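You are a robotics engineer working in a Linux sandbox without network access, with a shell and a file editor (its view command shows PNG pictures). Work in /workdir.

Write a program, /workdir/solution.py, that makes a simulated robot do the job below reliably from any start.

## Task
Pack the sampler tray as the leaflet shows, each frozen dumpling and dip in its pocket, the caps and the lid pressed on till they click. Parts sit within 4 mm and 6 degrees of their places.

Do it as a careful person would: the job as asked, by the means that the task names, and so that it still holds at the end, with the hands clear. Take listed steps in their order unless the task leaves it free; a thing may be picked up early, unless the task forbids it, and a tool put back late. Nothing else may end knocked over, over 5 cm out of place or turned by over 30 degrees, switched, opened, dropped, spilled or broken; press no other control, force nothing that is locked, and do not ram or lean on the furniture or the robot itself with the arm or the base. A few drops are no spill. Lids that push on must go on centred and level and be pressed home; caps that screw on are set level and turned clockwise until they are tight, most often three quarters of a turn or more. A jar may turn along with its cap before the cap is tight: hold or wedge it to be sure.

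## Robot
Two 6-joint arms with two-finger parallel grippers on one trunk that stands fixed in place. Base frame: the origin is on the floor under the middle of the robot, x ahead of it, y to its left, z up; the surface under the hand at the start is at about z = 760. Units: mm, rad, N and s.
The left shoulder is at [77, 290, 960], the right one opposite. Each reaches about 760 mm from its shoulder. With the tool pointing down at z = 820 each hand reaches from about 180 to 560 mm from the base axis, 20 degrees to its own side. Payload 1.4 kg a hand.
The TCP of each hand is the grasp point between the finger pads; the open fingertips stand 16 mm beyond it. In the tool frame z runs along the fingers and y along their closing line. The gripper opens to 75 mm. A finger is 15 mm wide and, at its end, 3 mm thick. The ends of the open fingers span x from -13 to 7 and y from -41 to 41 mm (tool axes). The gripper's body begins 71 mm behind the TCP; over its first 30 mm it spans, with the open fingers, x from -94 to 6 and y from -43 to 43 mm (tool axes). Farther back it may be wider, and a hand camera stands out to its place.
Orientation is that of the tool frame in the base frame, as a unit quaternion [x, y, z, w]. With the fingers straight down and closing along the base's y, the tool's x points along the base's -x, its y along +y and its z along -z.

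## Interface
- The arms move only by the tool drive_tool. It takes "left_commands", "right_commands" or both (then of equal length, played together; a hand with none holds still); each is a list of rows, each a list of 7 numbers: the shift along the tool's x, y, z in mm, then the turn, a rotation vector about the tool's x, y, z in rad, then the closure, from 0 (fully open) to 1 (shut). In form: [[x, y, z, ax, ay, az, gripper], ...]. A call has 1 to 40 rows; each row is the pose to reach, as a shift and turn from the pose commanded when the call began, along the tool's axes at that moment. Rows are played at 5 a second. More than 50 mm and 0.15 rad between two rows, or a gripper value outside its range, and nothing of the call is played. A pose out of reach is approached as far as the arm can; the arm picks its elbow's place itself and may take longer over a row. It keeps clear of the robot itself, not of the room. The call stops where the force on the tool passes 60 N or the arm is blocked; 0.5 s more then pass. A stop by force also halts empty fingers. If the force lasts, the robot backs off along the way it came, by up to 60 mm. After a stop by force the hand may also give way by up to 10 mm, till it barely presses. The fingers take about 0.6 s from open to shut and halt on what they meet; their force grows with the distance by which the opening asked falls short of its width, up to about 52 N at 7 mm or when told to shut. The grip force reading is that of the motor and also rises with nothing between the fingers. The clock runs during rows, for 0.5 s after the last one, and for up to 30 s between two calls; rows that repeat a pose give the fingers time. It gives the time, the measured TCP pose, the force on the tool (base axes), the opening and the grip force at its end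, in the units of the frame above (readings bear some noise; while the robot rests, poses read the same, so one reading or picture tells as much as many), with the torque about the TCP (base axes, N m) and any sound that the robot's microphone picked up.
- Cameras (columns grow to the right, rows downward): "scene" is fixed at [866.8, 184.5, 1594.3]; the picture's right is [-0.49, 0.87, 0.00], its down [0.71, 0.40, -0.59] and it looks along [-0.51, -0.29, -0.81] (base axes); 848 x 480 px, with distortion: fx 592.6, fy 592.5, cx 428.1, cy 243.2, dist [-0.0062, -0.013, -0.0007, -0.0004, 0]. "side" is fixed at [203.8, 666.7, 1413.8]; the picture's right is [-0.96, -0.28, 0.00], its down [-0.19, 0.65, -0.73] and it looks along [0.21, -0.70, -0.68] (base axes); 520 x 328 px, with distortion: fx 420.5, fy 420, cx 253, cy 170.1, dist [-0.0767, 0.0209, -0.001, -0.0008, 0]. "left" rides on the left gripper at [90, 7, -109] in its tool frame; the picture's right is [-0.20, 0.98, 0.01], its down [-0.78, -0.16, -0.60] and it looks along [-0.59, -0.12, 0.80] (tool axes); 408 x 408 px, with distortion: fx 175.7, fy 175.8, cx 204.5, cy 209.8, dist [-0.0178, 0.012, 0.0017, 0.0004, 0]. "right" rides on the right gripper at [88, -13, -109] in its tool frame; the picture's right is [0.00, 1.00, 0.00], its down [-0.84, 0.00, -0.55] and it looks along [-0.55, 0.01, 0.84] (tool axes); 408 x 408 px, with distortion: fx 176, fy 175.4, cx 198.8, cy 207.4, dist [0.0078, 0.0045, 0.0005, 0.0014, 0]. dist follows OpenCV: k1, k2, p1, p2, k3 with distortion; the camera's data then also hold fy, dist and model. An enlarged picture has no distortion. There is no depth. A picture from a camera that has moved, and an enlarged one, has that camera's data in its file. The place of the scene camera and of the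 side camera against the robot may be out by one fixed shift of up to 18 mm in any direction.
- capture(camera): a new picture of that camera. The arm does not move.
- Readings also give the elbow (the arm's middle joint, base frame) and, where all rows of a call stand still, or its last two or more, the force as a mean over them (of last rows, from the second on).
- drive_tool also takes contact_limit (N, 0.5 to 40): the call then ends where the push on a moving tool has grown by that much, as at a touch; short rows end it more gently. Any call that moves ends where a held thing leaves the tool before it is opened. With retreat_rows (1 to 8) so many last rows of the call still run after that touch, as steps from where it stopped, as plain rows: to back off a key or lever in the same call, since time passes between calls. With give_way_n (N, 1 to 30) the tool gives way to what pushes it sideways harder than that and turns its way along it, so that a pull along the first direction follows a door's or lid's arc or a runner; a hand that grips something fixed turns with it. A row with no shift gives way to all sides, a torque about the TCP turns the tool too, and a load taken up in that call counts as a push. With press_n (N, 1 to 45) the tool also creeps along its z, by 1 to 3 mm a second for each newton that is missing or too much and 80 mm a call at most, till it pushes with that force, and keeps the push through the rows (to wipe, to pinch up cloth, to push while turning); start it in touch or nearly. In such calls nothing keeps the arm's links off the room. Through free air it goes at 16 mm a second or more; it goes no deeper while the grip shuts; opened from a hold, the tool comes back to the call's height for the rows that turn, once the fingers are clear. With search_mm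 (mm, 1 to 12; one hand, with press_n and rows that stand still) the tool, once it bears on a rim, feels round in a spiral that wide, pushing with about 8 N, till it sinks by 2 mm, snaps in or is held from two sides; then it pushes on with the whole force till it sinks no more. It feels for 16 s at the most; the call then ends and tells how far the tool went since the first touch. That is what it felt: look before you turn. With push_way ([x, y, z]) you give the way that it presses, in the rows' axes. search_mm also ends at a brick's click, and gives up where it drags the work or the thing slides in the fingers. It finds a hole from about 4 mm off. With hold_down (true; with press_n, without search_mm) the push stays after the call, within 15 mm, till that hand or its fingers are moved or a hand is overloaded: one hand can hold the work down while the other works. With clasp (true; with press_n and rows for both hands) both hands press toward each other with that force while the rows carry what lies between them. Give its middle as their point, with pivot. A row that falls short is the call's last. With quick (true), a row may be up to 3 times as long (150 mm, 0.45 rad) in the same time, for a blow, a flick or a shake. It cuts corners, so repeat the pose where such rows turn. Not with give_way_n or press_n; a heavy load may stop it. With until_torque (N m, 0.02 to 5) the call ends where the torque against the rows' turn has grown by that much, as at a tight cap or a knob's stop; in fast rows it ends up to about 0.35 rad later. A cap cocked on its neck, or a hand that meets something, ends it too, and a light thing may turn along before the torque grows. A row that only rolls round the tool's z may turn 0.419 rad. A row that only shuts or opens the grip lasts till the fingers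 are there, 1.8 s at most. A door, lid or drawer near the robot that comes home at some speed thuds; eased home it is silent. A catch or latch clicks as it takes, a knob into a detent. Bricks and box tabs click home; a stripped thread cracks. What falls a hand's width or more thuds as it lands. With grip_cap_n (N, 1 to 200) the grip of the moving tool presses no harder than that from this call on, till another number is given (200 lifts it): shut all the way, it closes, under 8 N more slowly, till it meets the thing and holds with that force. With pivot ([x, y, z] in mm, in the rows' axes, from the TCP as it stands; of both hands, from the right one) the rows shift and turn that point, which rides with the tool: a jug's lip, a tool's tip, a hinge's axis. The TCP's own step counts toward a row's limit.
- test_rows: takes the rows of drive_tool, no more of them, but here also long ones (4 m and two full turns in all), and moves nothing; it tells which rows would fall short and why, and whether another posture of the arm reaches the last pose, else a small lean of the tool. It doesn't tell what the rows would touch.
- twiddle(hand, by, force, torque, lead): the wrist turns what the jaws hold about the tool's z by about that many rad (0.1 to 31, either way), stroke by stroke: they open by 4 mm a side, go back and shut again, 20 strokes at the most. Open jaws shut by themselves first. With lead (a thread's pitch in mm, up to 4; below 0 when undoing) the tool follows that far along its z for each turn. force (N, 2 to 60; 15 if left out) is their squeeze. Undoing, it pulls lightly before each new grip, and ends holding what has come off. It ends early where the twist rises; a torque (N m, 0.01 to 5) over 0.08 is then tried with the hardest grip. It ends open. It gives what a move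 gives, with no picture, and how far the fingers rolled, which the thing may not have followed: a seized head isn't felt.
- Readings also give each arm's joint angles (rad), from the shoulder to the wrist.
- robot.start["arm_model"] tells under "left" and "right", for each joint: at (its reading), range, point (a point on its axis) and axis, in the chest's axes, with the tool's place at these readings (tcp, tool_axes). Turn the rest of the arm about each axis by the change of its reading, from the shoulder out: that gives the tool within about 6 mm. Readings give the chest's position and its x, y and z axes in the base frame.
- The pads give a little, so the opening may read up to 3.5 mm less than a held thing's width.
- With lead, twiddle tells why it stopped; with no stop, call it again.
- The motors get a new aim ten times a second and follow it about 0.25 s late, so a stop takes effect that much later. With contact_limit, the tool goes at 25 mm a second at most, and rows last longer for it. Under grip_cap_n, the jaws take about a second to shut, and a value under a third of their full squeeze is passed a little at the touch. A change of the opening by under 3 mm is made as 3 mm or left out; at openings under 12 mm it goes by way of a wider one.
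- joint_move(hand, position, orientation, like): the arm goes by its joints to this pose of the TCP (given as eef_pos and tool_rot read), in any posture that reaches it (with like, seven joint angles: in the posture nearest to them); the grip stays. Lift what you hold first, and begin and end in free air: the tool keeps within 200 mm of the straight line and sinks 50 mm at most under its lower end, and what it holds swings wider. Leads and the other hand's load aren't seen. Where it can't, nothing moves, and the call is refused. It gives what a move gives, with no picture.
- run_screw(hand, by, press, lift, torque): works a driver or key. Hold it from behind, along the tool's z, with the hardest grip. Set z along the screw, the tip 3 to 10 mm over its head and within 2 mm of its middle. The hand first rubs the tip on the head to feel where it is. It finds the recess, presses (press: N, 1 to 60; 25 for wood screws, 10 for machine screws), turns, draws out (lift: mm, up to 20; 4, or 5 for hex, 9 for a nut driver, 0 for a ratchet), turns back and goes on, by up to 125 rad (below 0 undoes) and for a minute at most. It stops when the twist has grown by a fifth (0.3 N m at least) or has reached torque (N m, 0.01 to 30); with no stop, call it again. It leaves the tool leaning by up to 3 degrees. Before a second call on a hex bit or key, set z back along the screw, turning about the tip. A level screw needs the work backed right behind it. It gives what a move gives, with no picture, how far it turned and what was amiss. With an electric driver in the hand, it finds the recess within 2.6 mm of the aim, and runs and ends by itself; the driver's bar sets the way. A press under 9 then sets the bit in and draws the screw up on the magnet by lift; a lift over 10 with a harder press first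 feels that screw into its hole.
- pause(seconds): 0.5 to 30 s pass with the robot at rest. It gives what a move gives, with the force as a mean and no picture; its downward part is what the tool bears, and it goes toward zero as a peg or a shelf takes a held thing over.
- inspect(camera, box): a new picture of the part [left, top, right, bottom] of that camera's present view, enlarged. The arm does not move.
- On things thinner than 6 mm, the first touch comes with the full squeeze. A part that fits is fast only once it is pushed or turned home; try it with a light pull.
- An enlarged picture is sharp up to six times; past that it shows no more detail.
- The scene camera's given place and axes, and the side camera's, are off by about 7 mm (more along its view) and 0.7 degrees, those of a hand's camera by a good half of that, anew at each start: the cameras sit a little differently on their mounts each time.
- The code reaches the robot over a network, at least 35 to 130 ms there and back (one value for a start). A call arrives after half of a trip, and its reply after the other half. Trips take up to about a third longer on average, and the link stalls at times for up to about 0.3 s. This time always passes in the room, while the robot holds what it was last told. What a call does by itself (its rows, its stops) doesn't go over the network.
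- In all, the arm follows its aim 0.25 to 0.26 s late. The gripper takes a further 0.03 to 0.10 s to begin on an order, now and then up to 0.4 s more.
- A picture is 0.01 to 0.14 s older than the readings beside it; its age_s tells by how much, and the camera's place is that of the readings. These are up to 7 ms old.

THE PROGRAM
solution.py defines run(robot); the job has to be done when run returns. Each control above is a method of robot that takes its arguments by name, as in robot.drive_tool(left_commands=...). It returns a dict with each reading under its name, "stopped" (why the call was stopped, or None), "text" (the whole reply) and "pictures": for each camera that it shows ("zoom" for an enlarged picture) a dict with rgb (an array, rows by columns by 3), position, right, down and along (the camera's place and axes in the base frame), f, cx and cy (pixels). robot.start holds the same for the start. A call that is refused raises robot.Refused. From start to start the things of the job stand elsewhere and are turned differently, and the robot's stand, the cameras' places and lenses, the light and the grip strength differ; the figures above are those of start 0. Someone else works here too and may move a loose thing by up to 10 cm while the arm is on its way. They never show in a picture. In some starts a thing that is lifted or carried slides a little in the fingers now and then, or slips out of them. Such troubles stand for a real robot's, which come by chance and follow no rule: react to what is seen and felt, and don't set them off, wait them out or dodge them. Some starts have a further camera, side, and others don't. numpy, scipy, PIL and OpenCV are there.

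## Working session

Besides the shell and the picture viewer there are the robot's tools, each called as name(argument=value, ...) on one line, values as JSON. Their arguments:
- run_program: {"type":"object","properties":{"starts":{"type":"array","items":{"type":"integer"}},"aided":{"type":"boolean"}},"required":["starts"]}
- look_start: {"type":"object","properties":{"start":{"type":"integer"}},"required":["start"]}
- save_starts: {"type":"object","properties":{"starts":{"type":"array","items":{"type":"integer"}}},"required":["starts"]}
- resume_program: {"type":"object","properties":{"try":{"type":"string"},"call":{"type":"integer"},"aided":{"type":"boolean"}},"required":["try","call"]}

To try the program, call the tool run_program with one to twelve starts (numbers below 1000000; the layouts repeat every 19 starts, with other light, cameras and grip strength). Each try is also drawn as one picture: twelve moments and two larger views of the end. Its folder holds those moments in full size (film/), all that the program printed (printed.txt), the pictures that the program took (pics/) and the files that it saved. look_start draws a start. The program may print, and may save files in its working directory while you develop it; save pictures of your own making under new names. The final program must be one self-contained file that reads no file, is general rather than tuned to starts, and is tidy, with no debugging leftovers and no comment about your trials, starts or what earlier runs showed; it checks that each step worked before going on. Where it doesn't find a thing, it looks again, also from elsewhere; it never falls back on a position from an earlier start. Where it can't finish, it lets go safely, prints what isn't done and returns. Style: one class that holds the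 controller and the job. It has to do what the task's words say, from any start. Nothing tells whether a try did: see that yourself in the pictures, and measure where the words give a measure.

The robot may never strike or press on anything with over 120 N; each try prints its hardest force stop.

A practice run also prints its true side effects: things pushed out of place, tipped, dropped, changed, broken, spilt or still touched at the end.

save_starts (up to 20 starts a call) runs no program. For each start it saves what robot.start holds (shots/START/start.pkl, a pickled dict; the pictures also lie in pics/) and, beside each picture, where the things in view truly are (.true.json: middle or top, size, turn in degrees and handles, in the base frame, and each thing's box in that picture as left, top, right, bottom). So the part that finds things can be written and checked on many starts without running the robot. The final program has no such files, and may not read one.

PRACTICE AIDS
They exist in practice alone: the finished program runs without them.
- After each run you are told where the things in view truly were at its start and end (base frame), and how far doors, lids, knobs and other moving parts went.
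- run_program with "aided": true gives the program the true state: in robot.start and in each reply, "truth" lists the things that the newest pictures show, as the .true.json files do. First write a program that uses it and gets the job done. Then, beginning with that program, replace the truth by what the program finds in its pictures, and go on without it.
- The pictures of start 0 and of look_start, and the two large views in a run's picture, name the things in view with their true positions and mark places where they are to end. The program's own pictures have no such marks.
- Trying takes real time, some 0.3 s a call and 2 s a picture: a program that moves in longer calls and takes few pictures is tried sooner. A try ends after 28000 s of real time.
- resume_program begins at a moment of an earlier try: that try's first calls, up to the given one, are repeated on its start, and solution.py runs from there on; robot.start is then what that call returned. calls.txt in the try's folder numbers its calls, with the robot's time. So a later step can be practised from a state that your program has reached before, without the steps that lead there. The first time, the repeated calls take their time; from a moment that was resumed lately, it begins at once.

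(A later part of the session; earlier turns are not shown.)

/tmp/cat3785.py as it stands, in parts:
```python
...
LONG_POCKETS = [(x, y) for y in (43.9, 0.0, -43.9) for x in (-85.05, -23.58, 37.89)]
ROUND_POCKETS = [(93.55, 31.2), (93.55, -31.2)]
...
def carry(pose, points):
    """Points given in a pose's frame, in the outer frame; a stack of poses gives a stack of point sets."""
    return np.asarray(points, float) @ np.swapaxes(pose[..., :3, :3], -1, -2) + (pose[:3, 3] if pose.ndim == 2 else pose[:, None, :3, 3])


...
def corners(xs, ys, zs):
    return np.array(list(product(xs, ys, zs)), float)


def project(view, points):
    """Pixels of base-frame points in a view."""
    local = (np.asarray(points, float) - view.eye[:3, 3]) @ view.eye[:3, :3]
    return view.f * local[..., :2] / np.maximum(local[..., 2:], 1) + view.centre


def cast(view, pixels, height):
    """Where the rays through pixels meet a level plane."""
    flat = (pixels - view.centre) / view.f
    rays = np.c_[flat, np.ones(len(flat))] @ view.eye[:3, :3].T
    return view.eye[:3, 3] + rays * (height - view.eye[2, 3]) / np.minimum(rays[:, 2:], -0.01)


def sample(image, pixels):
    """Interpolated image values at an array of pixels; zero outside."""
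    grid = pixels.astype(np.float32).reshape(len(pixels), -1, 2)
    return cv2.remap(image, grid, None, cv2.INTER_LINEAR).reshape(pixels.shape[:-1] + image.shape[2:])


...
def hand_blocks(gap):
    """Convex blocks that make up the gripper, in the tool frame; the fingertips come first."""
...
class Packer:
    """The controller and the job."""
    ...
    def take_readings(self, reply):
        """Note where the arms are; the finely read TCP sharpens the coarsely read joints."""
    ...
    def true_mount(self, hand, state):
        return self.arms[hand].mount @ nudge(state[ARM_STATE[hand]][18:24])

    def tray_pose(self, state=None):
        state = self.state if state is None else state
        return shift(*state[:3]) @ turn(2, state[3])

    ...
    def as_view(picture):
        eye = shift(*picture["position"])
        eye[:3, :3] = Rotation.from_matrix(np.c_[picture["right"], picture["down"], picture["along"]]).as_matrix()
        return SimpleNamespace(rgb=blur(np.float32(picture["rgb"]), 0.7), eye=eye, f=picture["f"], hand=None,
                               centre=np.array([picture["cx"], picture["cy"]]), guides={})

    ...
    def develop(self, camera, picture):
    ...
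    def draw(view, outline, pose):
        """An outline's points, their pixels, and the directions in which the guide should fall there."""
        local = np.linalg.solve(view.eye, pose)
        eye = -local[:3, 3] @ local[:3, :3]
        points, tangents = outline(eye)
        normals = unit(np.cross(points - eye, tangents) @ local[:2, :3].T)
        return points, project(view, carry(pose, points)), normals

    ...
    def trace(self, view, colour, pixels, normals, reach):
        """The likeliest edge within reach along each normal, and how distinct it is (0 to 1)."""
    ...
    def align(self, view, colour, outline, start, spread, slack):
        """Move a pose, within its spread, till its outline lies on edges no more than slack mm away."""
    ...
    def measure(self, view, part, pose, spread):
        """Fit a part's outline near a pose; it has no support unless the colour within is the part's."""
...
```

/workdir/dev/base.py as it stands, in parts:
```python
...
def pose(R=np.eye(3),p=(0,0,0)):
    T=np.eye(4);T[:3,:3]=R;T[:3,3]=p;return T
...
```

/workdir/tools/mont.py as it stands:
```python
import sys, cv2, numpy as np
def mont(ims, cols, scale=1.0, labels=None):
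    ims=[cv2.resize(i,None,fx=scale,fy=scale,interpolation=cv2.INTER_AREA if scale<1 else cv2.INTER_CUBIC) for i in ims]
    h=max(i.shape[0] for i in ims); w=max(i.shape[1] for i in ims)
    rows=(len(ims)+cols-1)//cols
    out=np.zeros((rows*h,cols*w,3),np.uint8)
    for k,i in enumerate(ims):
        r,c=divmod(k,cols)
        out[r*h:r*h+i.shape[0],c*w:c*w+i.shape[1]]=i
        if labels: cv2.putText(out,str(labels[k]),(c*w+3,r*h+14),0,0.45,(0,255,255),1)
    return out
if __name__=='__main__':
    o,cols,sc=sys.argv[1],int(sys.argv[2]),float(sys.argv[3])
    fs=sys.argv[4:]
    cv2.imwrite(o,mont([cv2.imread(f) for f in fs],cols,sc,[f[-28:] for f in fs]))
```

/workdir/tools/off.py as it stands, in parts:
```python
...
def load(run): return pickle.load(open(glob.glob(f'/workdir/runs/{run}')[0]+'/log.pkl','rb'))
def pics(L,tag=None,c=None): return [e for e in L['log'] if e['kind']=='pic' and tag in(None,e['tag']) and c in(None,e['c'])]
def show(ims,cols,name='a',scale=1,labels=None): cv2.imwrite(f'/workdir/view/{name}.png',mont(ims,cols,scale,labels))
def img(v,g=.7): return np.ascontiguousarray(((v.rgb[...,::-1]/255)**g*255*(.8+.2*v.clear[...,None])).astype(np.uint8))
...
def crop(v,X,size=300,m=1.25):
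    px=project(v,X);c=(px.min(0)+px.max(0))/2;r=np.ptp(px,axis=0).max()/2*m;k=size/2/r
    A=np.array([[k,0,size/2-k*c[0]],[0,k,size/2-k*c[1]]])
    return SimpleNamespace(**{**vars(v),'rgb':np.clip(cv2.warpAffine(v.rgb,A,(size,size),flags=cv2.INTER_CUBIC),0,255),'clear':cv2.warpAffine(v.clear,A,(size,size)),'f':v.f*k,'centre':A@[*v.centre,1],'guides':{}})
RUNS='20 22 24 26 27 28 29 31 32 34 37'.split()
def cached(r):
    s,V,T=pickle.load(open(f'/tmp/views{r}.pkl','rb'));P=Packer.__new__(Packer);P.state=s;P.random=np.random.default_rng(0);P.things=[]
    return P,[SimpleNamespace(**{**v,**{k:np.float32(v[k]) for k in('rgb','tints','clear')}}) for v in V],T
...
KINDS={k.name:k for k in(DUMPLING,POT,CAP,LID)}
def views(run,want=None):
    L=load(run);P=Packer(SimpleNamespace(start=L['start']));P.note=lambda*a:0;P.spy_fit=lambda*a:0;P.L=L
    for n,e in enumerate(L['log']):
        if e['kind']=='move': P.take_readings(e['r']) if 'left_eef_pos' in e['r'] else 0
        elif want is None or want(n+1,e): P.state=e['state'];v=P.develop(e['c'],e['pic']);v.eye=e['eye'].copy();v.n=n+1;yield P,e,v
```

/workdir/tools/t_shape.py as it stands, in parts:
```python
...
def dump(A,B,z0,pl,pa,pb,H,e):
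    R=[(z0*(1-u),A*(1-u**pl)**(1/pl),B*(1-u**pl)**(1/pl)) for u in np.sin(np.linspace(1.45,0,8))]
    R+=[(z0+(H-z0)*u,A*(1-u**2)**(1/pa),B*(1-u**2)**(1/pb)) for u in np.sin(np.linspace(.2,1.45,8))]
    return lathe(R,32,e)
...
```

```bash
cd /workdir && cat > tools/t_tip3.py <<'E'
from off import *
D=[]
for r in RUNS:
    L=load('006_start'+r);P=Packer(SimpleNamespace(start=L['start']));P.state,P.spread=pickle.load(open(f'/workdir/runs/006_start{r}/state.pkl','rb'))
    for e in L['log']:
        if e['kind']=='move': P.take_readings(e['r'])
        elif e['tag']=='tips':
            v=P.develop(e['c'],e['pic']);h=v.hand;v.clear[:]=1;v.eye=P.true_mount(h,P.state);v.nominal=P.arms[h].mount;v.gap=75 if P.arms[h].gap>50 else 30;v.run=r;D.append(vars(v))
pickle.dump(D,open('/tmp/tips.pkl','wb'))
ims=[]
for d in D[1::4][:6]:
    v=SimpleNamespace(**d)
    for s in(-1,1):
        c=crop(v,corners((-12,6),(s*35,s*45),(16,-18)),400);im=img(c,.5)
        for b in hand_blocks(75)[:2]:
            for p in project(c,b): cv2.circle(im,tuple(np.int32(p*16)),24,(0,0,255),-1,cv2.LINE_AA,4)
        ims.append(im)
show(ims,4,'b')
for run in glob.glob('/workdir/runs/012_*'):
    L=load(run.split('/')[-1]);tr=[t for t in L['start']['truth'] if 'black' in t['name']][0];s=pics(L)[-1]['state'];print(run,s[:5],s[4],tr['centre'],tr['foot_top_z'],tr['size'][0]/251)
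E
python tools/t_tip3.py
```

```text
/workdir/runs/012_start37 [ 398.72 -148.72  775.     -1.46    0.96] 0.9550548542014693 [400.0, -150.0, 767.0] [762.0, 773.0] 0.9561752988047809
/workdir/runs/012_start32 [476.66 -41.4  777.78  -1.7    0.98] 0.9756484113040957 [474.0, -40.0, 768.0] [762.0, 774.0] 0.9721115537848606
/workdir/runs/012_start17 [397.4  -40.14 776.66  -1.35   1.01] 1.0056985865008614 [395.0, -38.0, 769.0] [763.0, 774.0] 1.0079681274900398
```

View /workdir/view/b.png

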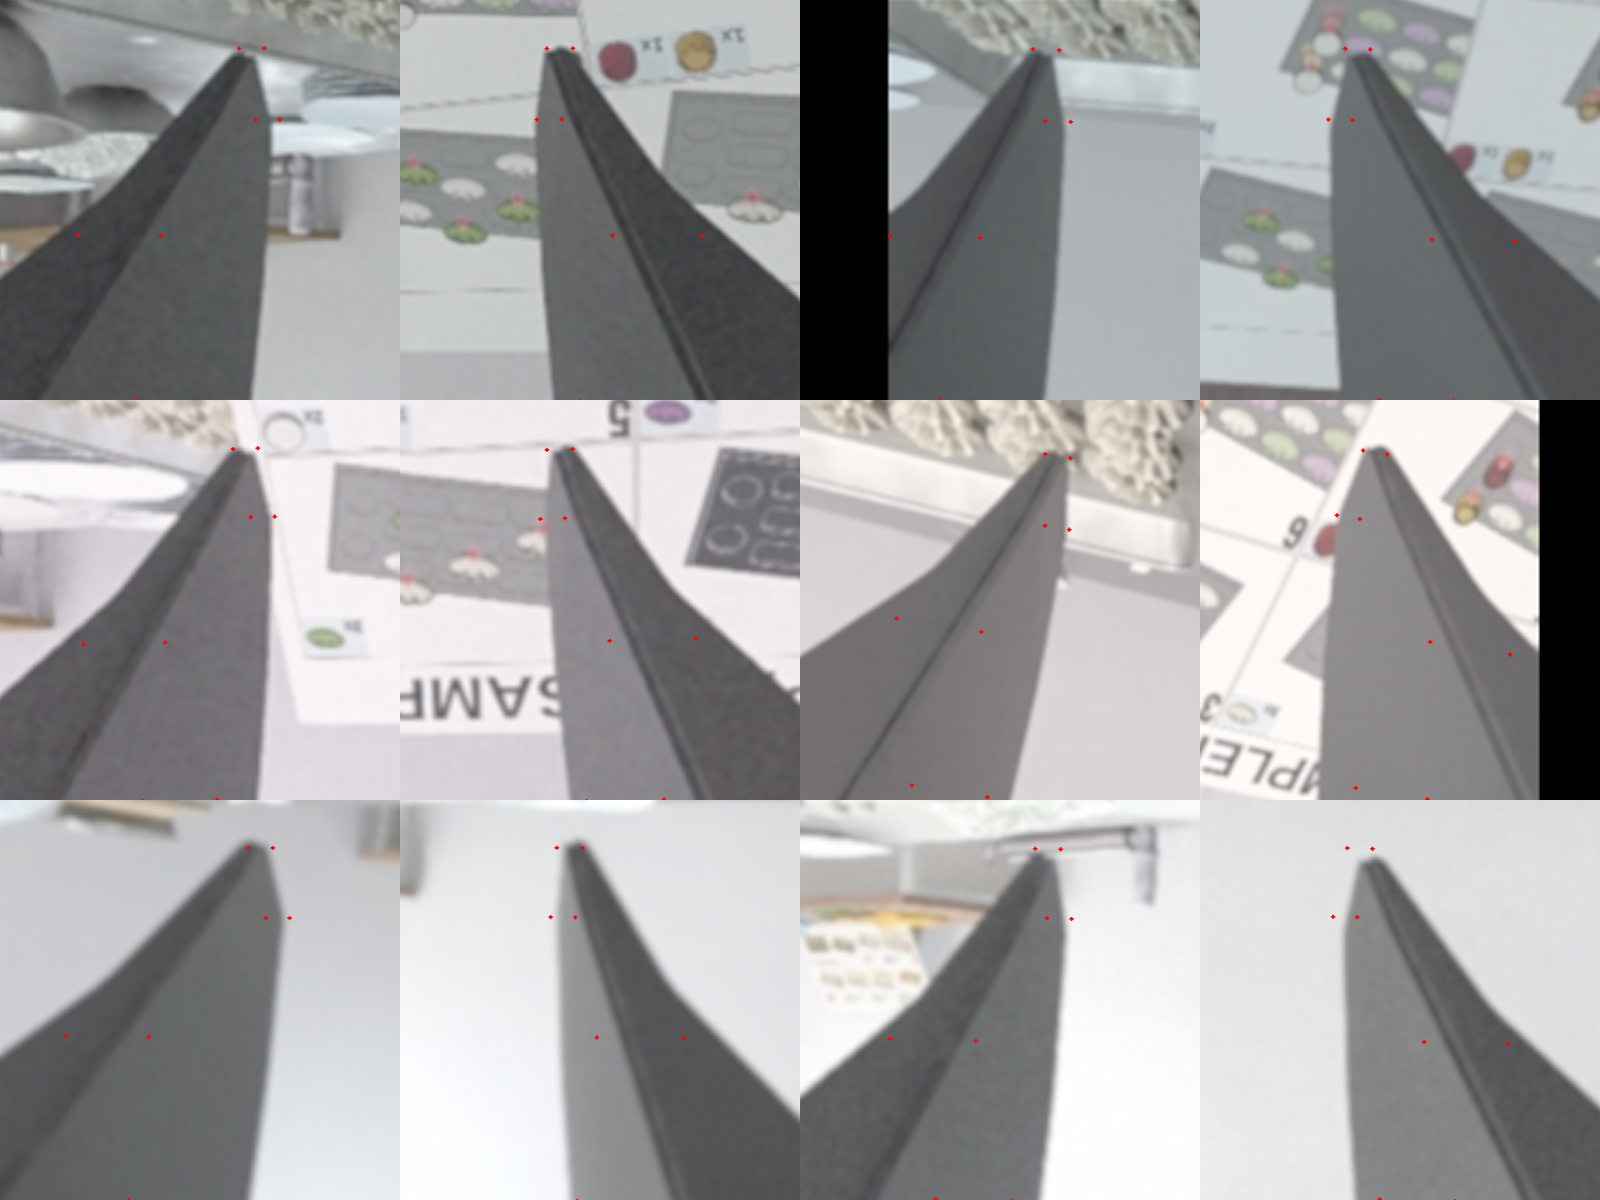

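```bash
cd /workdir && cat > tools/t_tip4.py <<'E'
from off import *
from scipy.optimize import least_squares
D=[SimpleNamespace(**d) for d in pickle.load(open('/tmp/tips.pkl','rb'))];P=Packer.__new__(Packer)
def model(p,gap):
    t2,t1,zk,a,t0,y0,b,c,a2,ze=p
    V=np.array([(6,t2,-28),(6,t1,zk),(a2,t0,16),(a,y0,16),(-b,y0,ze),(-c,y0,-15)])+(0,gap/2,0);pts=[];tan=[]
    for s in(1,-1):
        for A,B,n in zip(V,V[1:],(6,8,3,4,8)):
            for u in np.linspace(.25 if n==3 else .15,.75 if n==3 else .85,n): pts.append((A+u*(B-A))*(1,s,1));tan.append(SG*s*(B-A)*(1,s,1))
    return np.array(pts),np.array(tan)
p=np.array([12,7,-13,4.7,3,.6,5,15,4.7,16.]);X=np.zeros((len(D)//4,3))
for SG in(1,-1):
    f=P.align(D[1],'grey',lambda e:model(p,75),np.eye(4),np.diag([2,2,2,1e-5,1e-5,1e-5])**2,3);print(SG,f.support)
    if f.support>.7: break
p0=p.copy()
for it in range(3):
    E=[]
    for i,v in enumerate(D):
        f=P.align(v,'grey',lambda e:model(p,v.gap),np.eye(4),np.diag([2,2,2,1e-5,1e-5,1e-5])**2,3)
        if it==2: print(v.run,v.hand,v.gap,round(f.support,2),f.pose[:3,3],end='\n' if i%4==3 else ' | ')
        if f.support>.8:
            _,px,n=P.draw(v,lambda e:model(p,v.gap),f.pose);e,w=P.trace(v,'grey',px,n,3);E.append((i,e,n,w))
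    def res(x):
        p,X=x[:10],x[10:].reshape(-1,3)
        return np.concatenate([((project(D[i],model(p,D[i].gap)[0]+X[i//4])-e)*n).sum(1)*w for i,e,n,w in E]+[X.ravel()*.3,(p-p0)*np.r_[[.02]*9,3]])
    r=least_squares(res,np.r_[p,X.ravel()],loss='soft_l1',f_scale=.5);p,X=r.x[:10],r.x[10:].reshape(-1,3);print(p,np.median(abs(r.fun)),X.mean(0),X.std(0))
E
python tools/t_tip4.py
```

```text
1 0.24561403508771928
-1 0.603448275862069
[ 12.    7.  -13.    4.7   3.    0.6   5.   15.    4.7  16. ] 0.0 [0. 0. 0.] [0. 0. 0.]
[ 12.    7.  -13.    4.7   3.    0.6   5.   15.    4.7  16. ] 0.0 [0. 0. 0.] [0. 0. 0.]
20 left 75 0.59 [-0.27 -0.24  2.91] | 20 left 75 0.6 [ 0.43 -0.33 -0.06] | 20 left 30 0.47 [ 0.97 -0.48 -0.99] | 20 left 30 0.59 [ 0.28 -0.35  0.25]
20 right 75 0.55 [ 1.04  0.09 -1.39] | 20 right 75 0.66 [ 0.36 -0.26 -0.2 ] | 20 right 30 0.48 [0.54 0.37 2.57] | 20 right 30 0.46 [ 2.12  1.01 -0.19]
22 left 75 0.57 [0.12 0.3  3.01] | 22 left 75 0.6 [0.82 0.18 0.12] | 22 left 30 0.67 [0.35 0.03 2.46] | 22 left 30 0.59 [0.49 0.08 2.23]
22 right 75 0.53 [0.96 0.13 0.97] | 22 right 75 0.65 [0.81 0.07 1.19] | 22 right 30 0.5 [ 1.89 -0.02 -1.25] | 22 right 30 0.66 [0.35 0.13 3.43]
24 left 75 0.63 [ 1.88  0.29 -0.78] | 24 left 75 0.67 [ 1.78  0.25 -0.57] | 24 left 30 0.64 [1.34 0.37 0.37] | 24 left 30 0.64 [0.88 0.12 1.67]
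24 right 75 0.64 [ 0.97  0.34 -1.84] | 24 right 75 0.6 [ 0.98  0.33 -1.7 ] | 24 right 30 0.57 [-1.15  0.54  3.59] | 24 right 30 0.67 [-0.63  0.4   2.81]
26 left 75 0.6 [-0.2   0.3   4.49] | 26 left 75 0.61 [ 1.45  0.48 -1.87] | 26 left 30 0.56 [1.03 0.59 0.55] | 26 left 30 0.67 [0.65 0.5  1.23]
26 right 75 0.56 [ 2.35 -0.4   0.23] | 26 right 75 0.56 [ 2.44 -0.47 -0.26] | 26 right 30 0.52 [ 3.54 -0.59 -2.55] | 26 right 30 0.6 [ 2.57 -0.62 -0.58]
27 left 75 0.6 [ 0.65 -0.2   0.2 ] | 27 left 75 0.64 [ 0.57 -0.25  0.53] | 27 left 30 0.52 [ 0.98 -0.05  0.06] | 27 left 30 0.6 [1.3  0.01 0.16]
27 right 75 0.6 [ 0.6  -0.06 -0.07] | 27 right 75 0.62 [ 0.56 -0.06 -0.05] | 27 right 30 0.33 [ 1.42 -0.35  0.13] | 27 right 30 0.19 [ 4.24 -1.45 -3.25]
28 left 75 0.6 [ 0.29  0.56 -1.35] | 28 left 75 0.55 [ 0.5   0.64 -2.2 ] | 28 left 30 0.71 [-1.7   0.28  3.88] | 28 left 30 0.59 [-0.63  0.41  0.1 ]
28 right 75 0.6 [-0.17  0.18  1.14] | 28 right 75 0.64 [-0.02  0.05  1.04] | 28 right 30 0.67 [ 1.   -0.03 -1.  ] | 28 right 30 0.57 [ 0.75 -0.07 -0.15]
29 left 75 0.64 [ 0.49  0.29 -0.45] | 29 left 75 0.62 [ 0.45  0.26 -0.51] | 29 left 30 0.57 [ 0.49  0.31 -0.48] | 29 left 30 0.69 [-0.72 -0.1   2.59]
29 right 75 0.51 [ 1.06 -0.72 -2.09] | 29 right 75 0.6 [ 0.51 -0.98 -0.92] | 29 right 30 0.62 [ 0.16 -0.95  0.94] | 29 right 30 0.4 [ 1.26 -0.59 -0.19]
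31 left 75 0.62 [ 1.4   0.39 -1.53] | 31 left 75 0.62 [ 1.38  0.29 -1.5 ] | 31 left 30 0.72 [-0.56  0.    3.32] | 31 left 30 0.47 [ 2.54  1.05 -3.14]
31 right 75 0.48 [-0.24  0.27  1.34] | 31 right 75 0.62 [-0.1   0.27  0.45] | 31 right 30 0.28 [-0.57  1.12  4.94] | 31 right 30 0.53 [-0.99  0.61  1.63]
32 left 75 0.63 [ 1.04  0.77 -1.63] | 32 left 75 0.65 [ 0.94  0.77 -1.43] | 32 left 30 0.55 [0.18 0.85 0.43] | 32 left 30 0.72 [-0.8   0.66  3.65]
32 right 75 0.53 [ 0.93 -0.38 -0.95] | 32 right 75 0.53 [ 0.97 -0.36 -0.96] | 32 right 30 0.59 [-1.24 -0.05  4.23] | 32 right 30 0.57 [-0.8   0.18  2.43]
34 left 75 0.61 [ 0.82 -0.02 -1.18] | 34 left 75 0.61 [ 0.82 -0.08 -1.18] | 34 left 30 0.71 [0.28 0.05 1.66] | 34 left 30 0.71 [-0.25 -0.03  2.8 ]
34 right 75 0.59 [ 0.4   0.3  -0.22] | 34 right 75 0.62 [0.24 0.26 0.23] | 34 right 30 0.45 [-0.13  0.56  1.5 ] | 34 right 30 0.71 [0.18 0.54 0.65]
37 left 75 0.59 [1.26 0.   0.03] | 37 left 75 0.6 [ 1.19 -0.05  0.18] | 37 left 30 0.67 [ 0.24 -0.01  2.3 ] | 37 left 30 0.52 [0.93 0.19 0.07]
37 right 75 0.56 [0.49 0.45 0.33] | 37 right 75 0.53 [0.4  0.32 1.4 ] | 37 right 30 0.56 [ 1.24  0.23 -0.38] | 37 right 30 0.51 [ 1.57  0.13 -0.36]
[ 12.    7.  -13.    4.7   3.    0.6   5.   15.    4.7  16. ] 0.0 [0. 0. 0.] [0. 0. 0.]
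```

```bash
cd /workdir && sed -i 's/for it in range(3):/for it in range(6):/; s/if it==2: print/if it==5: print/; s/if f.support>.8:/if f.support>(.55,.65,.75,.8,.85,.85)[it]:/; s/px,n,3);E/px,n,(9,6,4,3,3,3)[it]);E/' tools/t_tip4.py && python tools/t_tip4.py
```

```text
1 0.24561403508771928
-1 0.603448275862069
[ 13.91   7.52 -12.09   4.9    2.74   0.36   5.33  26.88   5.58  16.32] 0.2830425869305348 [ 0.22  0.09 -1.23] [0.56 0.38 0.98]
[ 14.31   7.54 -11.92   4.86   2.7    0.31   6.87  30.38   5.7   16.35] 0.31166701325585827 [ 0.21  0.09 -1.34] [0.57 0.4  0.94]
[ 14.23   7.52 -12.07   4.71   2.71   0.32   7.58  29.98   5.6   16.12] 0.3032971784039229 [ 0.25  0.09 -1.23] [0.58 0.4  0.95]
[ 14.24   7.52 -12.02   4.71   2.73   0.31   7.58  29.93   5.62  15.91] 0.2839268849190594 [ 0.21  0.08 -1.17] [0.57 0.4  0.95]
[ 14.32   7.54 -11.87   4.83   2.72   0.28   7.34  29.93   5.71  15.85] 0.2576549298894039 [ 0.17  0.08 -1.28] [0.57 0.4  0.97]
20 left 75 0.95 [-0.39 -0.28 -0.23] | 20 left 75 0.95 [-0.32 -0.32 -0.39] | 20 left 30 0.86 [-0.16 -0.35 -0.66] | 20 left 30 0.81 [-0.19 -0.33 -0.88]
20 right 75 0.81 [-0.25 -0.31 -0.84] | 20 right 75 0.98 [-0.26 -0.3  -0.95] | 20 right 30 0.55 [-0.6  -0.11 -0.05] | 20 right 30 0.59 [-0.85 -0.02 -0.7 ]
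22 left 75 0.98 [ 0.1   0.24 -0.52] | 22 left 75 1.0 [ 0.12  0.23 -0.61] | 22 left 30 0.97 [ 0.57  0.22 -1.27] | 22 left 30 0.91 [ 0.57  0.25 -1.3 ]
22 right 75 0.83 [ 0.24  0.09 -0.09] | 22 right 75 0.98 [0.18 0.09 0.33] | 22 right 30 0.79 [ 0.66  0.04 -0.67] | 22 right 30 0.81 [0.11 0.19 0.58]
24 left 75 0.96 [ 1.22  0.3  -1.36] | 24 left 75 1.0 [ 1.18  0.28 -1.36] | 24 left 30 0.81 [0.4  0.2  0.13] | 24 left 30 0.97 [0.15 0.05 0.55]
24 right 75 0.98 [ 0.39  0.29 -2.91] | 24 right 75 1.0 [ 0.43  0.28 -3.03] | 24 right 30 0.91 [-0.27  0.45 -1.95] | 24 right 30 0.86 [-0.05  0.4  -2.18]
26 left 75 0.98 [ 0.87  0.47 -2.86] | 26 left 75 0.93 [ 0.84  0.44 -2.67] | 26 left 30 0.83 [ 1.06  0.55 -3.07] | 26 left 30 0.84 [ 1.21  0.62 -3.44]
26 right 75 0.9 [ 1.72 -0.35 -0.81] | 26 right 75 0.94 [ 1.75 -0.43 -1.19] | 26 right 30 0.83 [ 2.65 -0.57 -2.55] | 26 right 30 0.94 [ 2.4  -0.6  -2.15]
27 left 75 0.98 [-0.11 -0.23 -0.33] | 27 left 75 0.98 [-0.16 -0.25 -0.22] | 27 left 30 0.88 [ 0.52 -0.03 -1.41] | 27 left 30 0.88 [ 0.75 -0.03 -1.77]
27 right 75 1.0 [-0.07 -0.08 -0.93] | 27 right 75 0.93 [-0.08 -0.08 -1.02] | 27 right 30 0.53 [ 0.03 -0.08 -0.86] | 27 right 30 0.17 [-1.41  1.39 -1.13]
28 left 75 0.98 [-0.27  0.6  -2.46] | 28 left 75 0.93 [-0.26  0.64 -2.65] | 28 left 30 0.86 [-1.06  0.4  -1.15] | 28 left 30 0.84 [-1.06  0.51 -1.35]
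28 right 75 0.96 [-0.75  0.1   0.47] | 28 right 75 0.94 [-0.68  0.03  0.28] | 28 right 30 0.82 [ 0.27 -0.11 -1.26] | 28 right 30 0.82 [ 0.4  -0.16 -1.51]
29 left 75 0.98 [-0.22  0.33 -1.05] | 29 left 75 1.0 [-0.21  0.3  -1.19] | 29 left 30 0.78 [-0.23  0.29 -1.14] | 29 left 30 0.95 [-0.52  0.19 -0.58]
29 right 75 0.73 [-0.05 -0.97 -2.04] | 29 right 75 0.91 [-0.12 -1.01 -1.92] | 29 right 30 0.84 [ 0.07 -0.97 -2.05] | 29 right 30 0.6 [ 0.52 -0.91 -2.8 ]
31 left 75 0.97 [ 0.71  0.37 -2.18] | 31 left 75 0.97 [ 0.73  0.33 -2.32] | 31 left 30 0.84 [-0.25  0.2  -0.63] | 31 left 30 0.81 [-0.39  0.12 -0.5 ]
31 right 75 0.88 [-0.82  0.21 -0.12] | 31 right 75 1.0 [-0.74  0.23 -0.41] | 31 right 30 0.6 [-1.94  0.47  1.43] | 31 right 30 0.76 [-2.16  0.57  1.82]
32 left 75 0.98 [ 0.41  0.77 -2.71] | 32 left 75 1.0 [ 0.37  0.74 -2.72] | 32 left 30 0.88 [-0.34  0.76 -1.26] | 32 left 30 0.95 [-0.21  0.83 -1.42]
32 right 75 1.0 [ 0.34 -0.38 -2.12] | 32 right 75 0.95 [ 0.31 -0.41 -2.13] | 32 right 30 0.84 [ 0.01 -0.27 -1.83] | 32 right 30 0.76 [-0.19 -0.19 -1.3 ]
34 left 75 1.0 [ 0.18 -0.08 -2.09] | 34 left 75 1.0 [ 0.19 -0.12 -2.12] | 34 left 30 0.93 [ 0.82  0.04 -2.89] | 34 left 30 0.97 [ 0.56  0.03 -2.49]
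34 right 75 0.95 [-0.22  0.24 -1.38] | 34 right 75 0.98 [-0.3   0.24 -1.07] | 34 right 30 0.78 [-0.61  0.57 -0.72] | 34 right 30 0.95 [ 0.13  0.34 -1.8 ]
37 left 75 1.0 [ 0.54  0.   -0.71] | 37 left 75 0.93 [ 0.51 -0.01 -0.69] | 37 left 30 0.88 [-0.56 -0.09  1.05] | 37 left 30 0.86 [-0.8  -0.16  1.37]
37 right 75 1.0 [-0.08  0.38  0.02] | 37 right 75 0.94 [-0.12  0.37  0.31] | 37 right 30 0.87 [ 0.11  0.42 -0.46] | 37 right 30 0.89 [ 0.23  0.4  -0.6 ]
[ 14.34   7.55 -11.85   4.85   2.72   0.27   7.32  29.88   5.72  15.83] 0.25474543171445435 [ 0.15  0.08 -1.28] [0.57 0.4  0.98]
```

```bash
cd /workdir
cat > tools/t_z.py <<'E'
from off import *
import collections
def job(run):
    R=[]
    for P,e,v in views(run,lambda n,e:n<600 and any(f['who'] in('confirm','locate','check_slot') and f['support']>.7 for f in e['fits'])):
        for f in e['fits']:
            if f['support']<.7: continue
            part=SimpleNamespace(kind=KINDS[f['kind']],colour=f['colour']);z=P.table+(4*P.scale if f['kind']=='dumpling' else 0)
            if f['who']=='check_slot': z=P.state[2]-6.5*P.scale
            g=P.measure(v,part,f['pose'],(8,8,8,.3,.3,10));g=P.measure(v,part,g.pose,(8,8,8,.3,.3,10))
            if g.support>.75: R.append((run,f['who'],f['kind'],f['colour'],g.pose[2,3]-z,(g.pose[2,3]-z)/(v.eye[2,3]-z-14)*100,g.support-f['support']))
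    return R
from multiprocessing import Pool
G=collections.defaultdict(list)
for R in Pool(2).map(job,['012_start17','012_start32','012_start37'],1):
    for r in R: G[r[1:4]+r[:1]].append(r[4:])
for k in sorted(G): a=np.array(G[k]);print(*k,len(a),a.mean(0),a.std(0))
E
time python tools/t_z.py
```

```text
check_slot dumpling green 012_start37 3 [-0.56 -0.5   0.01] [0.25 0.25 0.02]
check_slot dumpling purple 012_start37 3 [-0.39 -0.33  0.02] [0.36 0.31 0.03]
check_slot dumpling white 012_start37 3 [-0.27 -0.2   0.  ] [0.08 0.06 0.  ]
confirm dumpling green 012_start37 12 [-2.38 -2.46  0.02] [0.47 1.02 0.05]
confirm dumpling purple 012_start37 14 [1.01 0.87 0.03] [1.6  1.28 0.06]
confirm dumpling white 012_start32 34 [-1.27 -1.15  0.01] [0.72 0.89 0.04]
confirm dumpling white 012_start37 9 [-2.53 -2.25  0.04] [3.   2.6  0.06]
confirm pot yellow 012_start37 3 [2.91 2.25 0.  ] [0.09 0.4  0.01]
locate cap white 012_start17 4 [-0.3  -0.15  0.  ] [1.42 0.72 0.  ]
locate cap white 012_start32 4 [1.6  0.78 0.  ] [2.53 1.23 0.  ]
locate cap white 012_start37 4 [-2.03 -1.06  0.  ] [2.28 1.19 0.  ]
locate dumpling green 012_start17 6 [-1.35 -0.71  0.  ] [0.55 0.29 0.  ]
locate dumpling green 012_start32 6 [-1.69 -0.85 -0.  ] [1.14 0.58 0.01]
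locate dumpling green 012_start37 10 [ 0.87  0.67 -0.  ] [3.41 2.05 0.  ]
locate dumpling purple 012_start17 6 [-2.   -1.05 -0.01] [2.04 1.06 0.01]
locate dumpling purple 012_start32 6 [-1.46 -0.74 -0.  ] [1.08 0.54 0.01]
locate dumpling purple 012_start37 6 [ 4.21  2.06 -0.  ] [1.34 0.46 0.01]
locate dumpling white 012_start17 6 [-5.02 -2.64 -0.01] [2.29 1.21 0.03]
locate dumpling white 012_start32 4 [-4.35 -2.18  0.01] [1.01 0.52 0.03]
locate dumpling white 012_start37 9 [-1.02 -0.51 -0.02] [2.9  1.49 0.02]
locate lid teal 012_start32 2 [1.71 0.81 0.  ] [0.17 0.09 0.  ]
locate lid teal 012_start37 2 [1.88 0.83 0.  ] [0.6  0.16 0.  ]
locate pot red 012_start17 1 [3.3 1.8 0. ] [0. 0. 0.]
locate pot red 012_start32 2 [2.71 1.36 0.01] [0.95 0.43 0.01]
locate pot red 012_start37 2 [1.29 0.67 0.  ] [0.05 0.02 0.  ]
locate pot yellow 012_start17 2 [ 4.01  2.04 -0.03] [0.27 0.17 0.03]
locate pot yellow 012_start32 2 [4.1  2.   0.03] [0.34 0.16 0.  ]
locate pot yellow 012_start37 2 [ 3.62  1.87 -0.02] [0.09 0.01 0.02]
real	0m4.804s
user	0m7.648s
sys	0m0.247s
```

```bash
cd /workdir && cat > tools/t_plate2.py <<'E'
from off import *
ims=[]
for s in(0,3,5,9):
    st=pickle.load(open(f'/workdir/shots/{s}/start.pkl','rb'))
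    for c in('scene','side'):
        if c not in st['pictures']: continue
        v=Packer.as_view(st['pictures'][c]);v.clear=np.ones(v.rgb.shape[:2]);im=img(v,.5)
        if s==0 and c=='scene':
            for z in(760,780,800,820,840,860,880): print(z,cast(v,np.array([[332,85.],[332,112]]),z)[:,:2].ravel())
        X,Y,Z0,Z1=map(float,sys.argv[1:5])
        for z in(Z0,Z1): cv2.polylines(im,[np.int32(project(v,[(-50,-Y,z),(X,-Y,z),(X,Y,z),(-50,Y,z)]))],False,(0,0,255),1)
        ims.append(cv2.resize(im,(848,480)))
show(ims[:4],2,'b')
E
python tools/t_plate2.py 150 410 790 850
```

```text
760 [  78.06 -496.71  148.34 -447.86]
780 [  96.97 -480.38  165.57 -432.7 ]
800 [ 115.88 -464.05  182.79 -417.55]
820 [ 134.79 -447.72  200.01 -402.39]
840 [ 153.69 -431.39  217.24 -387.23]
860 [ 172.6  -415.06  234.46 -372.07]
880 [ 191.51 -398.73  251.68 -356.91]
```

View /workdir/view/b.png

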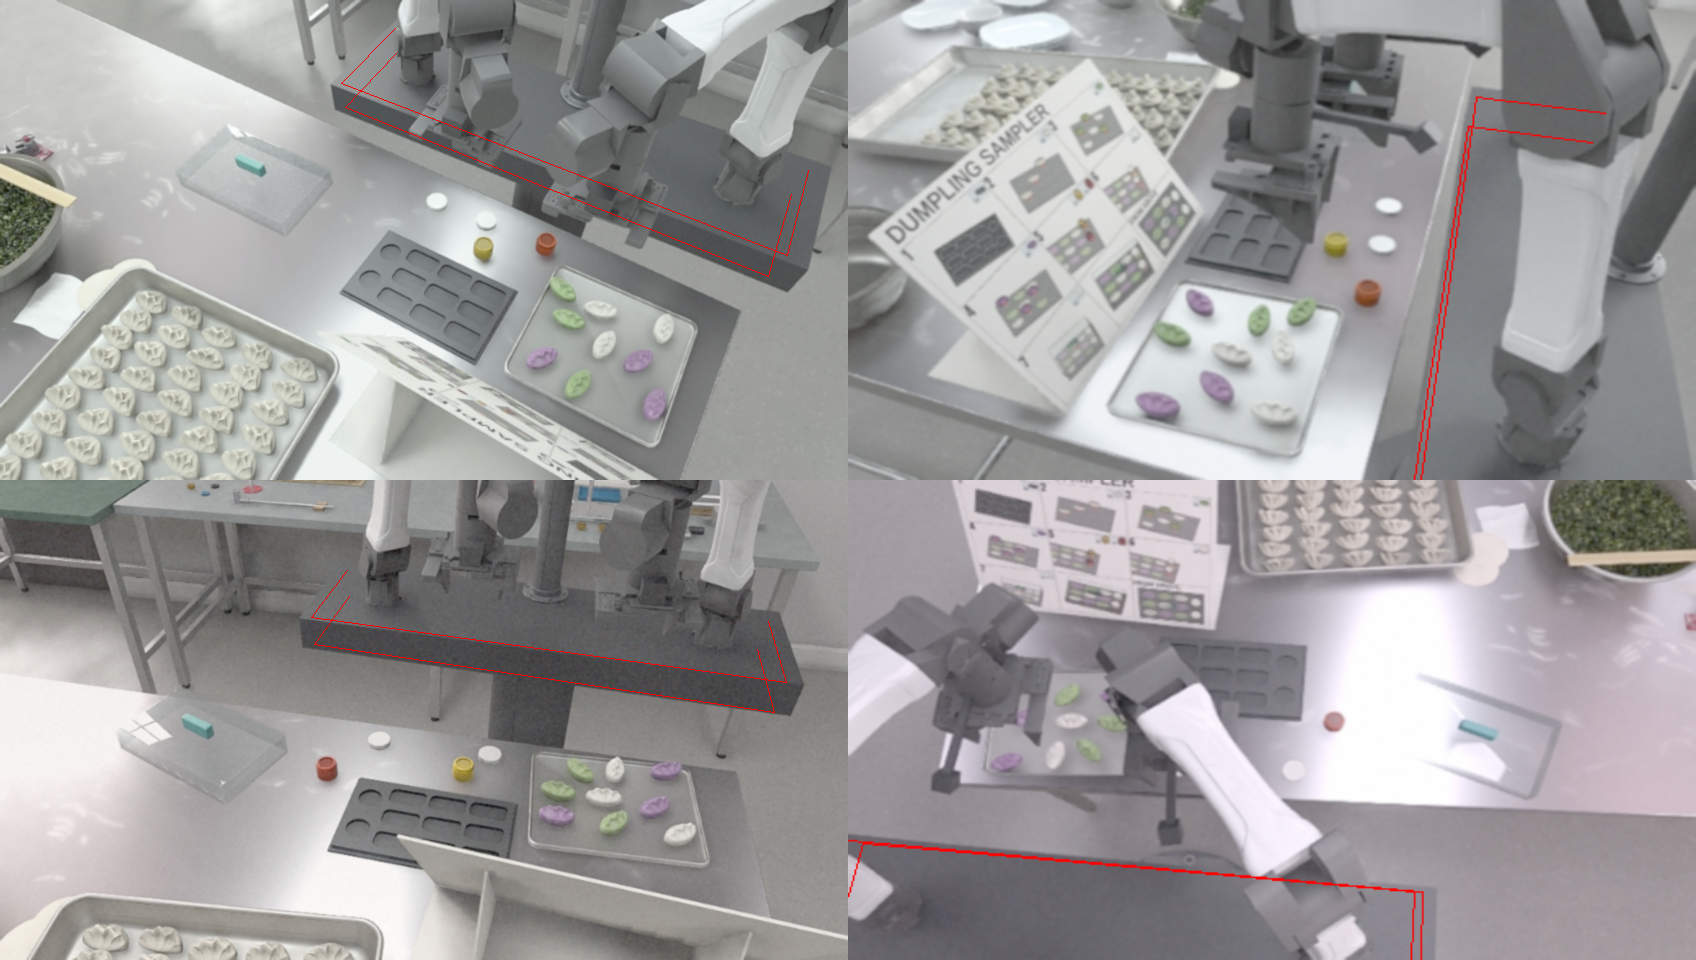

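```bash
cd /workdir && ls /tmp/views*.pkl | wc -l; cat > tools/t_br.py <<'E'
from off import *
for r in RUNS:
    P,V,T=cached(r);W=[];B=[];Rr=[]
    for v in V:
        if not v.hand: continue
        g=v.rgb.mean(2);b=[]
        for x,y in LONG_POCKETS+ROUND_POCKETS:
            px=project(v,carry(P.tray_pose(),(corners((-8,0,8),(-6,0,6),[-3])+(x,y,0))*P.scale))
            if sample(v.clear,px).min()>.99: b.append(np.median(sample(g,px)))
        B+=b
        for t in T:
            if 'white' not in t['name']: continue
            px=project(v,carry(t['pose'],corners((-8,0,8),(-4,0,4),[12])))
            if sample(v.clear,px).min()>.99 and v.good: W.append(np.median(sample(g,px)));Rr+=[W[-1]/np.median(b)] if b else []
    print(r,'white',np.percentile(W,[0,5,50,100]),'pocket',np.percentile(B,[0,50,95,100]),'ratio',np.percentile(Rr,[0,5,50]))
for run in['012_start17','012_start32','012_start37']:
    W=[]
    for P,e,v in views(run,lambda n,e:n<600 and any(f['colour']=='white' and f['support']>.7 for f in e['fits'])):
        for f in e['fits']:
            if f['colour']=='white' and f['support']>.7: W.append((f['who'][:3],int(np.median(sample(v.rgb.mean(2),project(v,carry(f['pose'],corners((-8,0,8),(-4,0,4),[12]))))))))
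    print(run,sorted(W,key=lambda w:w[1])[:25])
E
python tools/t_br.py
```

```text
11
20 white [128.82 133.83 180.95 224.96] pocket [22.02 39.74 56.85 66.96] ratio [3.13 3.26 4.55]
22 white [180.91 181.32 220.68 253.02] pocket [33.98 53.14 70.68 81.07] ratio [2.65 2.65 3.69]
24 white [146.63 178.07 253.14 254.83] pocket [ 28.28  58.3   94.18 131.39] ratio [2.03 2.47 3.58]
26 white [170.17 184.38 218.75 251.26] pocket [ 32.1   53.46  76.   243.25] ratio [3.4  3.87 4.42]
27 white [104.62 126.97 175.59 241.8 ] pocket [24.22 40.4  56.38 68.65] ratio [2.1  2.54 4.47]
28 white [140.33 142.03 193.97 236.28] pocket [23.9  42.38 57.14 64.06] ratio [2.85 3.14 4.68]
29 white [165.   168.   218.33 249.39] pocket [29.34 47.43 76.34 98.53] ratio [2.28 2.51 4.81]
31 white [174.9  180.9  225.17 254.76] pocket [ 32.15  54.04  79.73 114.89] ratio [3.12 3.21 4.01]
32 white [178.45 183.64 226.87 254.64] pocket [32.46 57.78 80.63 90.6 ] ratio [2.89 3.04 4.  ]
34 white [189.96 199.15 223.07 227.85] pocket [ 34.92  56.12  91.77 115.15] ratio [2.73 2.83 3.6 ]
37 white [134.36 140.67 177.49 213.51] pocket [21.09 41.46 68.   78.92] ratio [3.2  3.41 4.88]
012_start17 [('sur', 81), ('sur', 92), ('loc', 94), ('sur', 99), ('sur', 102), ('loc', 103), ('loc', 108), ('loc', 121), ('loc', 124), ('sur', 130), ('loc', 143), ('loc', 153), ('sur', 162), ('loc', 183), ('loc', 190), ('sur', 199), ('loc', 222), ('loc', 225), ('sur', 233)]
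012_start32 [('sur', 45), ('con', 101), ('loc', 104), ('con', 111), ('con', 111), ('con', 114), ('con', 114), ('con', 115), ('con', 115), ('con', 119), ('con', 122), ('loc', 123), ('sur', 132), ('loc', 135), ('con', 141), ('sur', 144), ('con', 145), ('con', 145), ('loc', 146), ('con', 147), ('con', 149), ('con', 150), ('con', 150), ('con', 150), ('con', 150)]
012_start37 [('sur', 57), ('sur', 78), ('sur', 93), ('hel', 95), ('hel', 98), ('che', 107), ('hel', 119), ('con', 120), ('hel', 124), ('che', 139), ('sur', 140), ('hel', 140), ('hel', 141), ('con', 143), ('hel', 143), ('con', 150), ('loc', 151), ('loc', 153), ('sur', 153), ('hel', 153), ('con', 154), ('loc', 155), ('loc', 156), ('hel', 165), ('sur', 166)]
```

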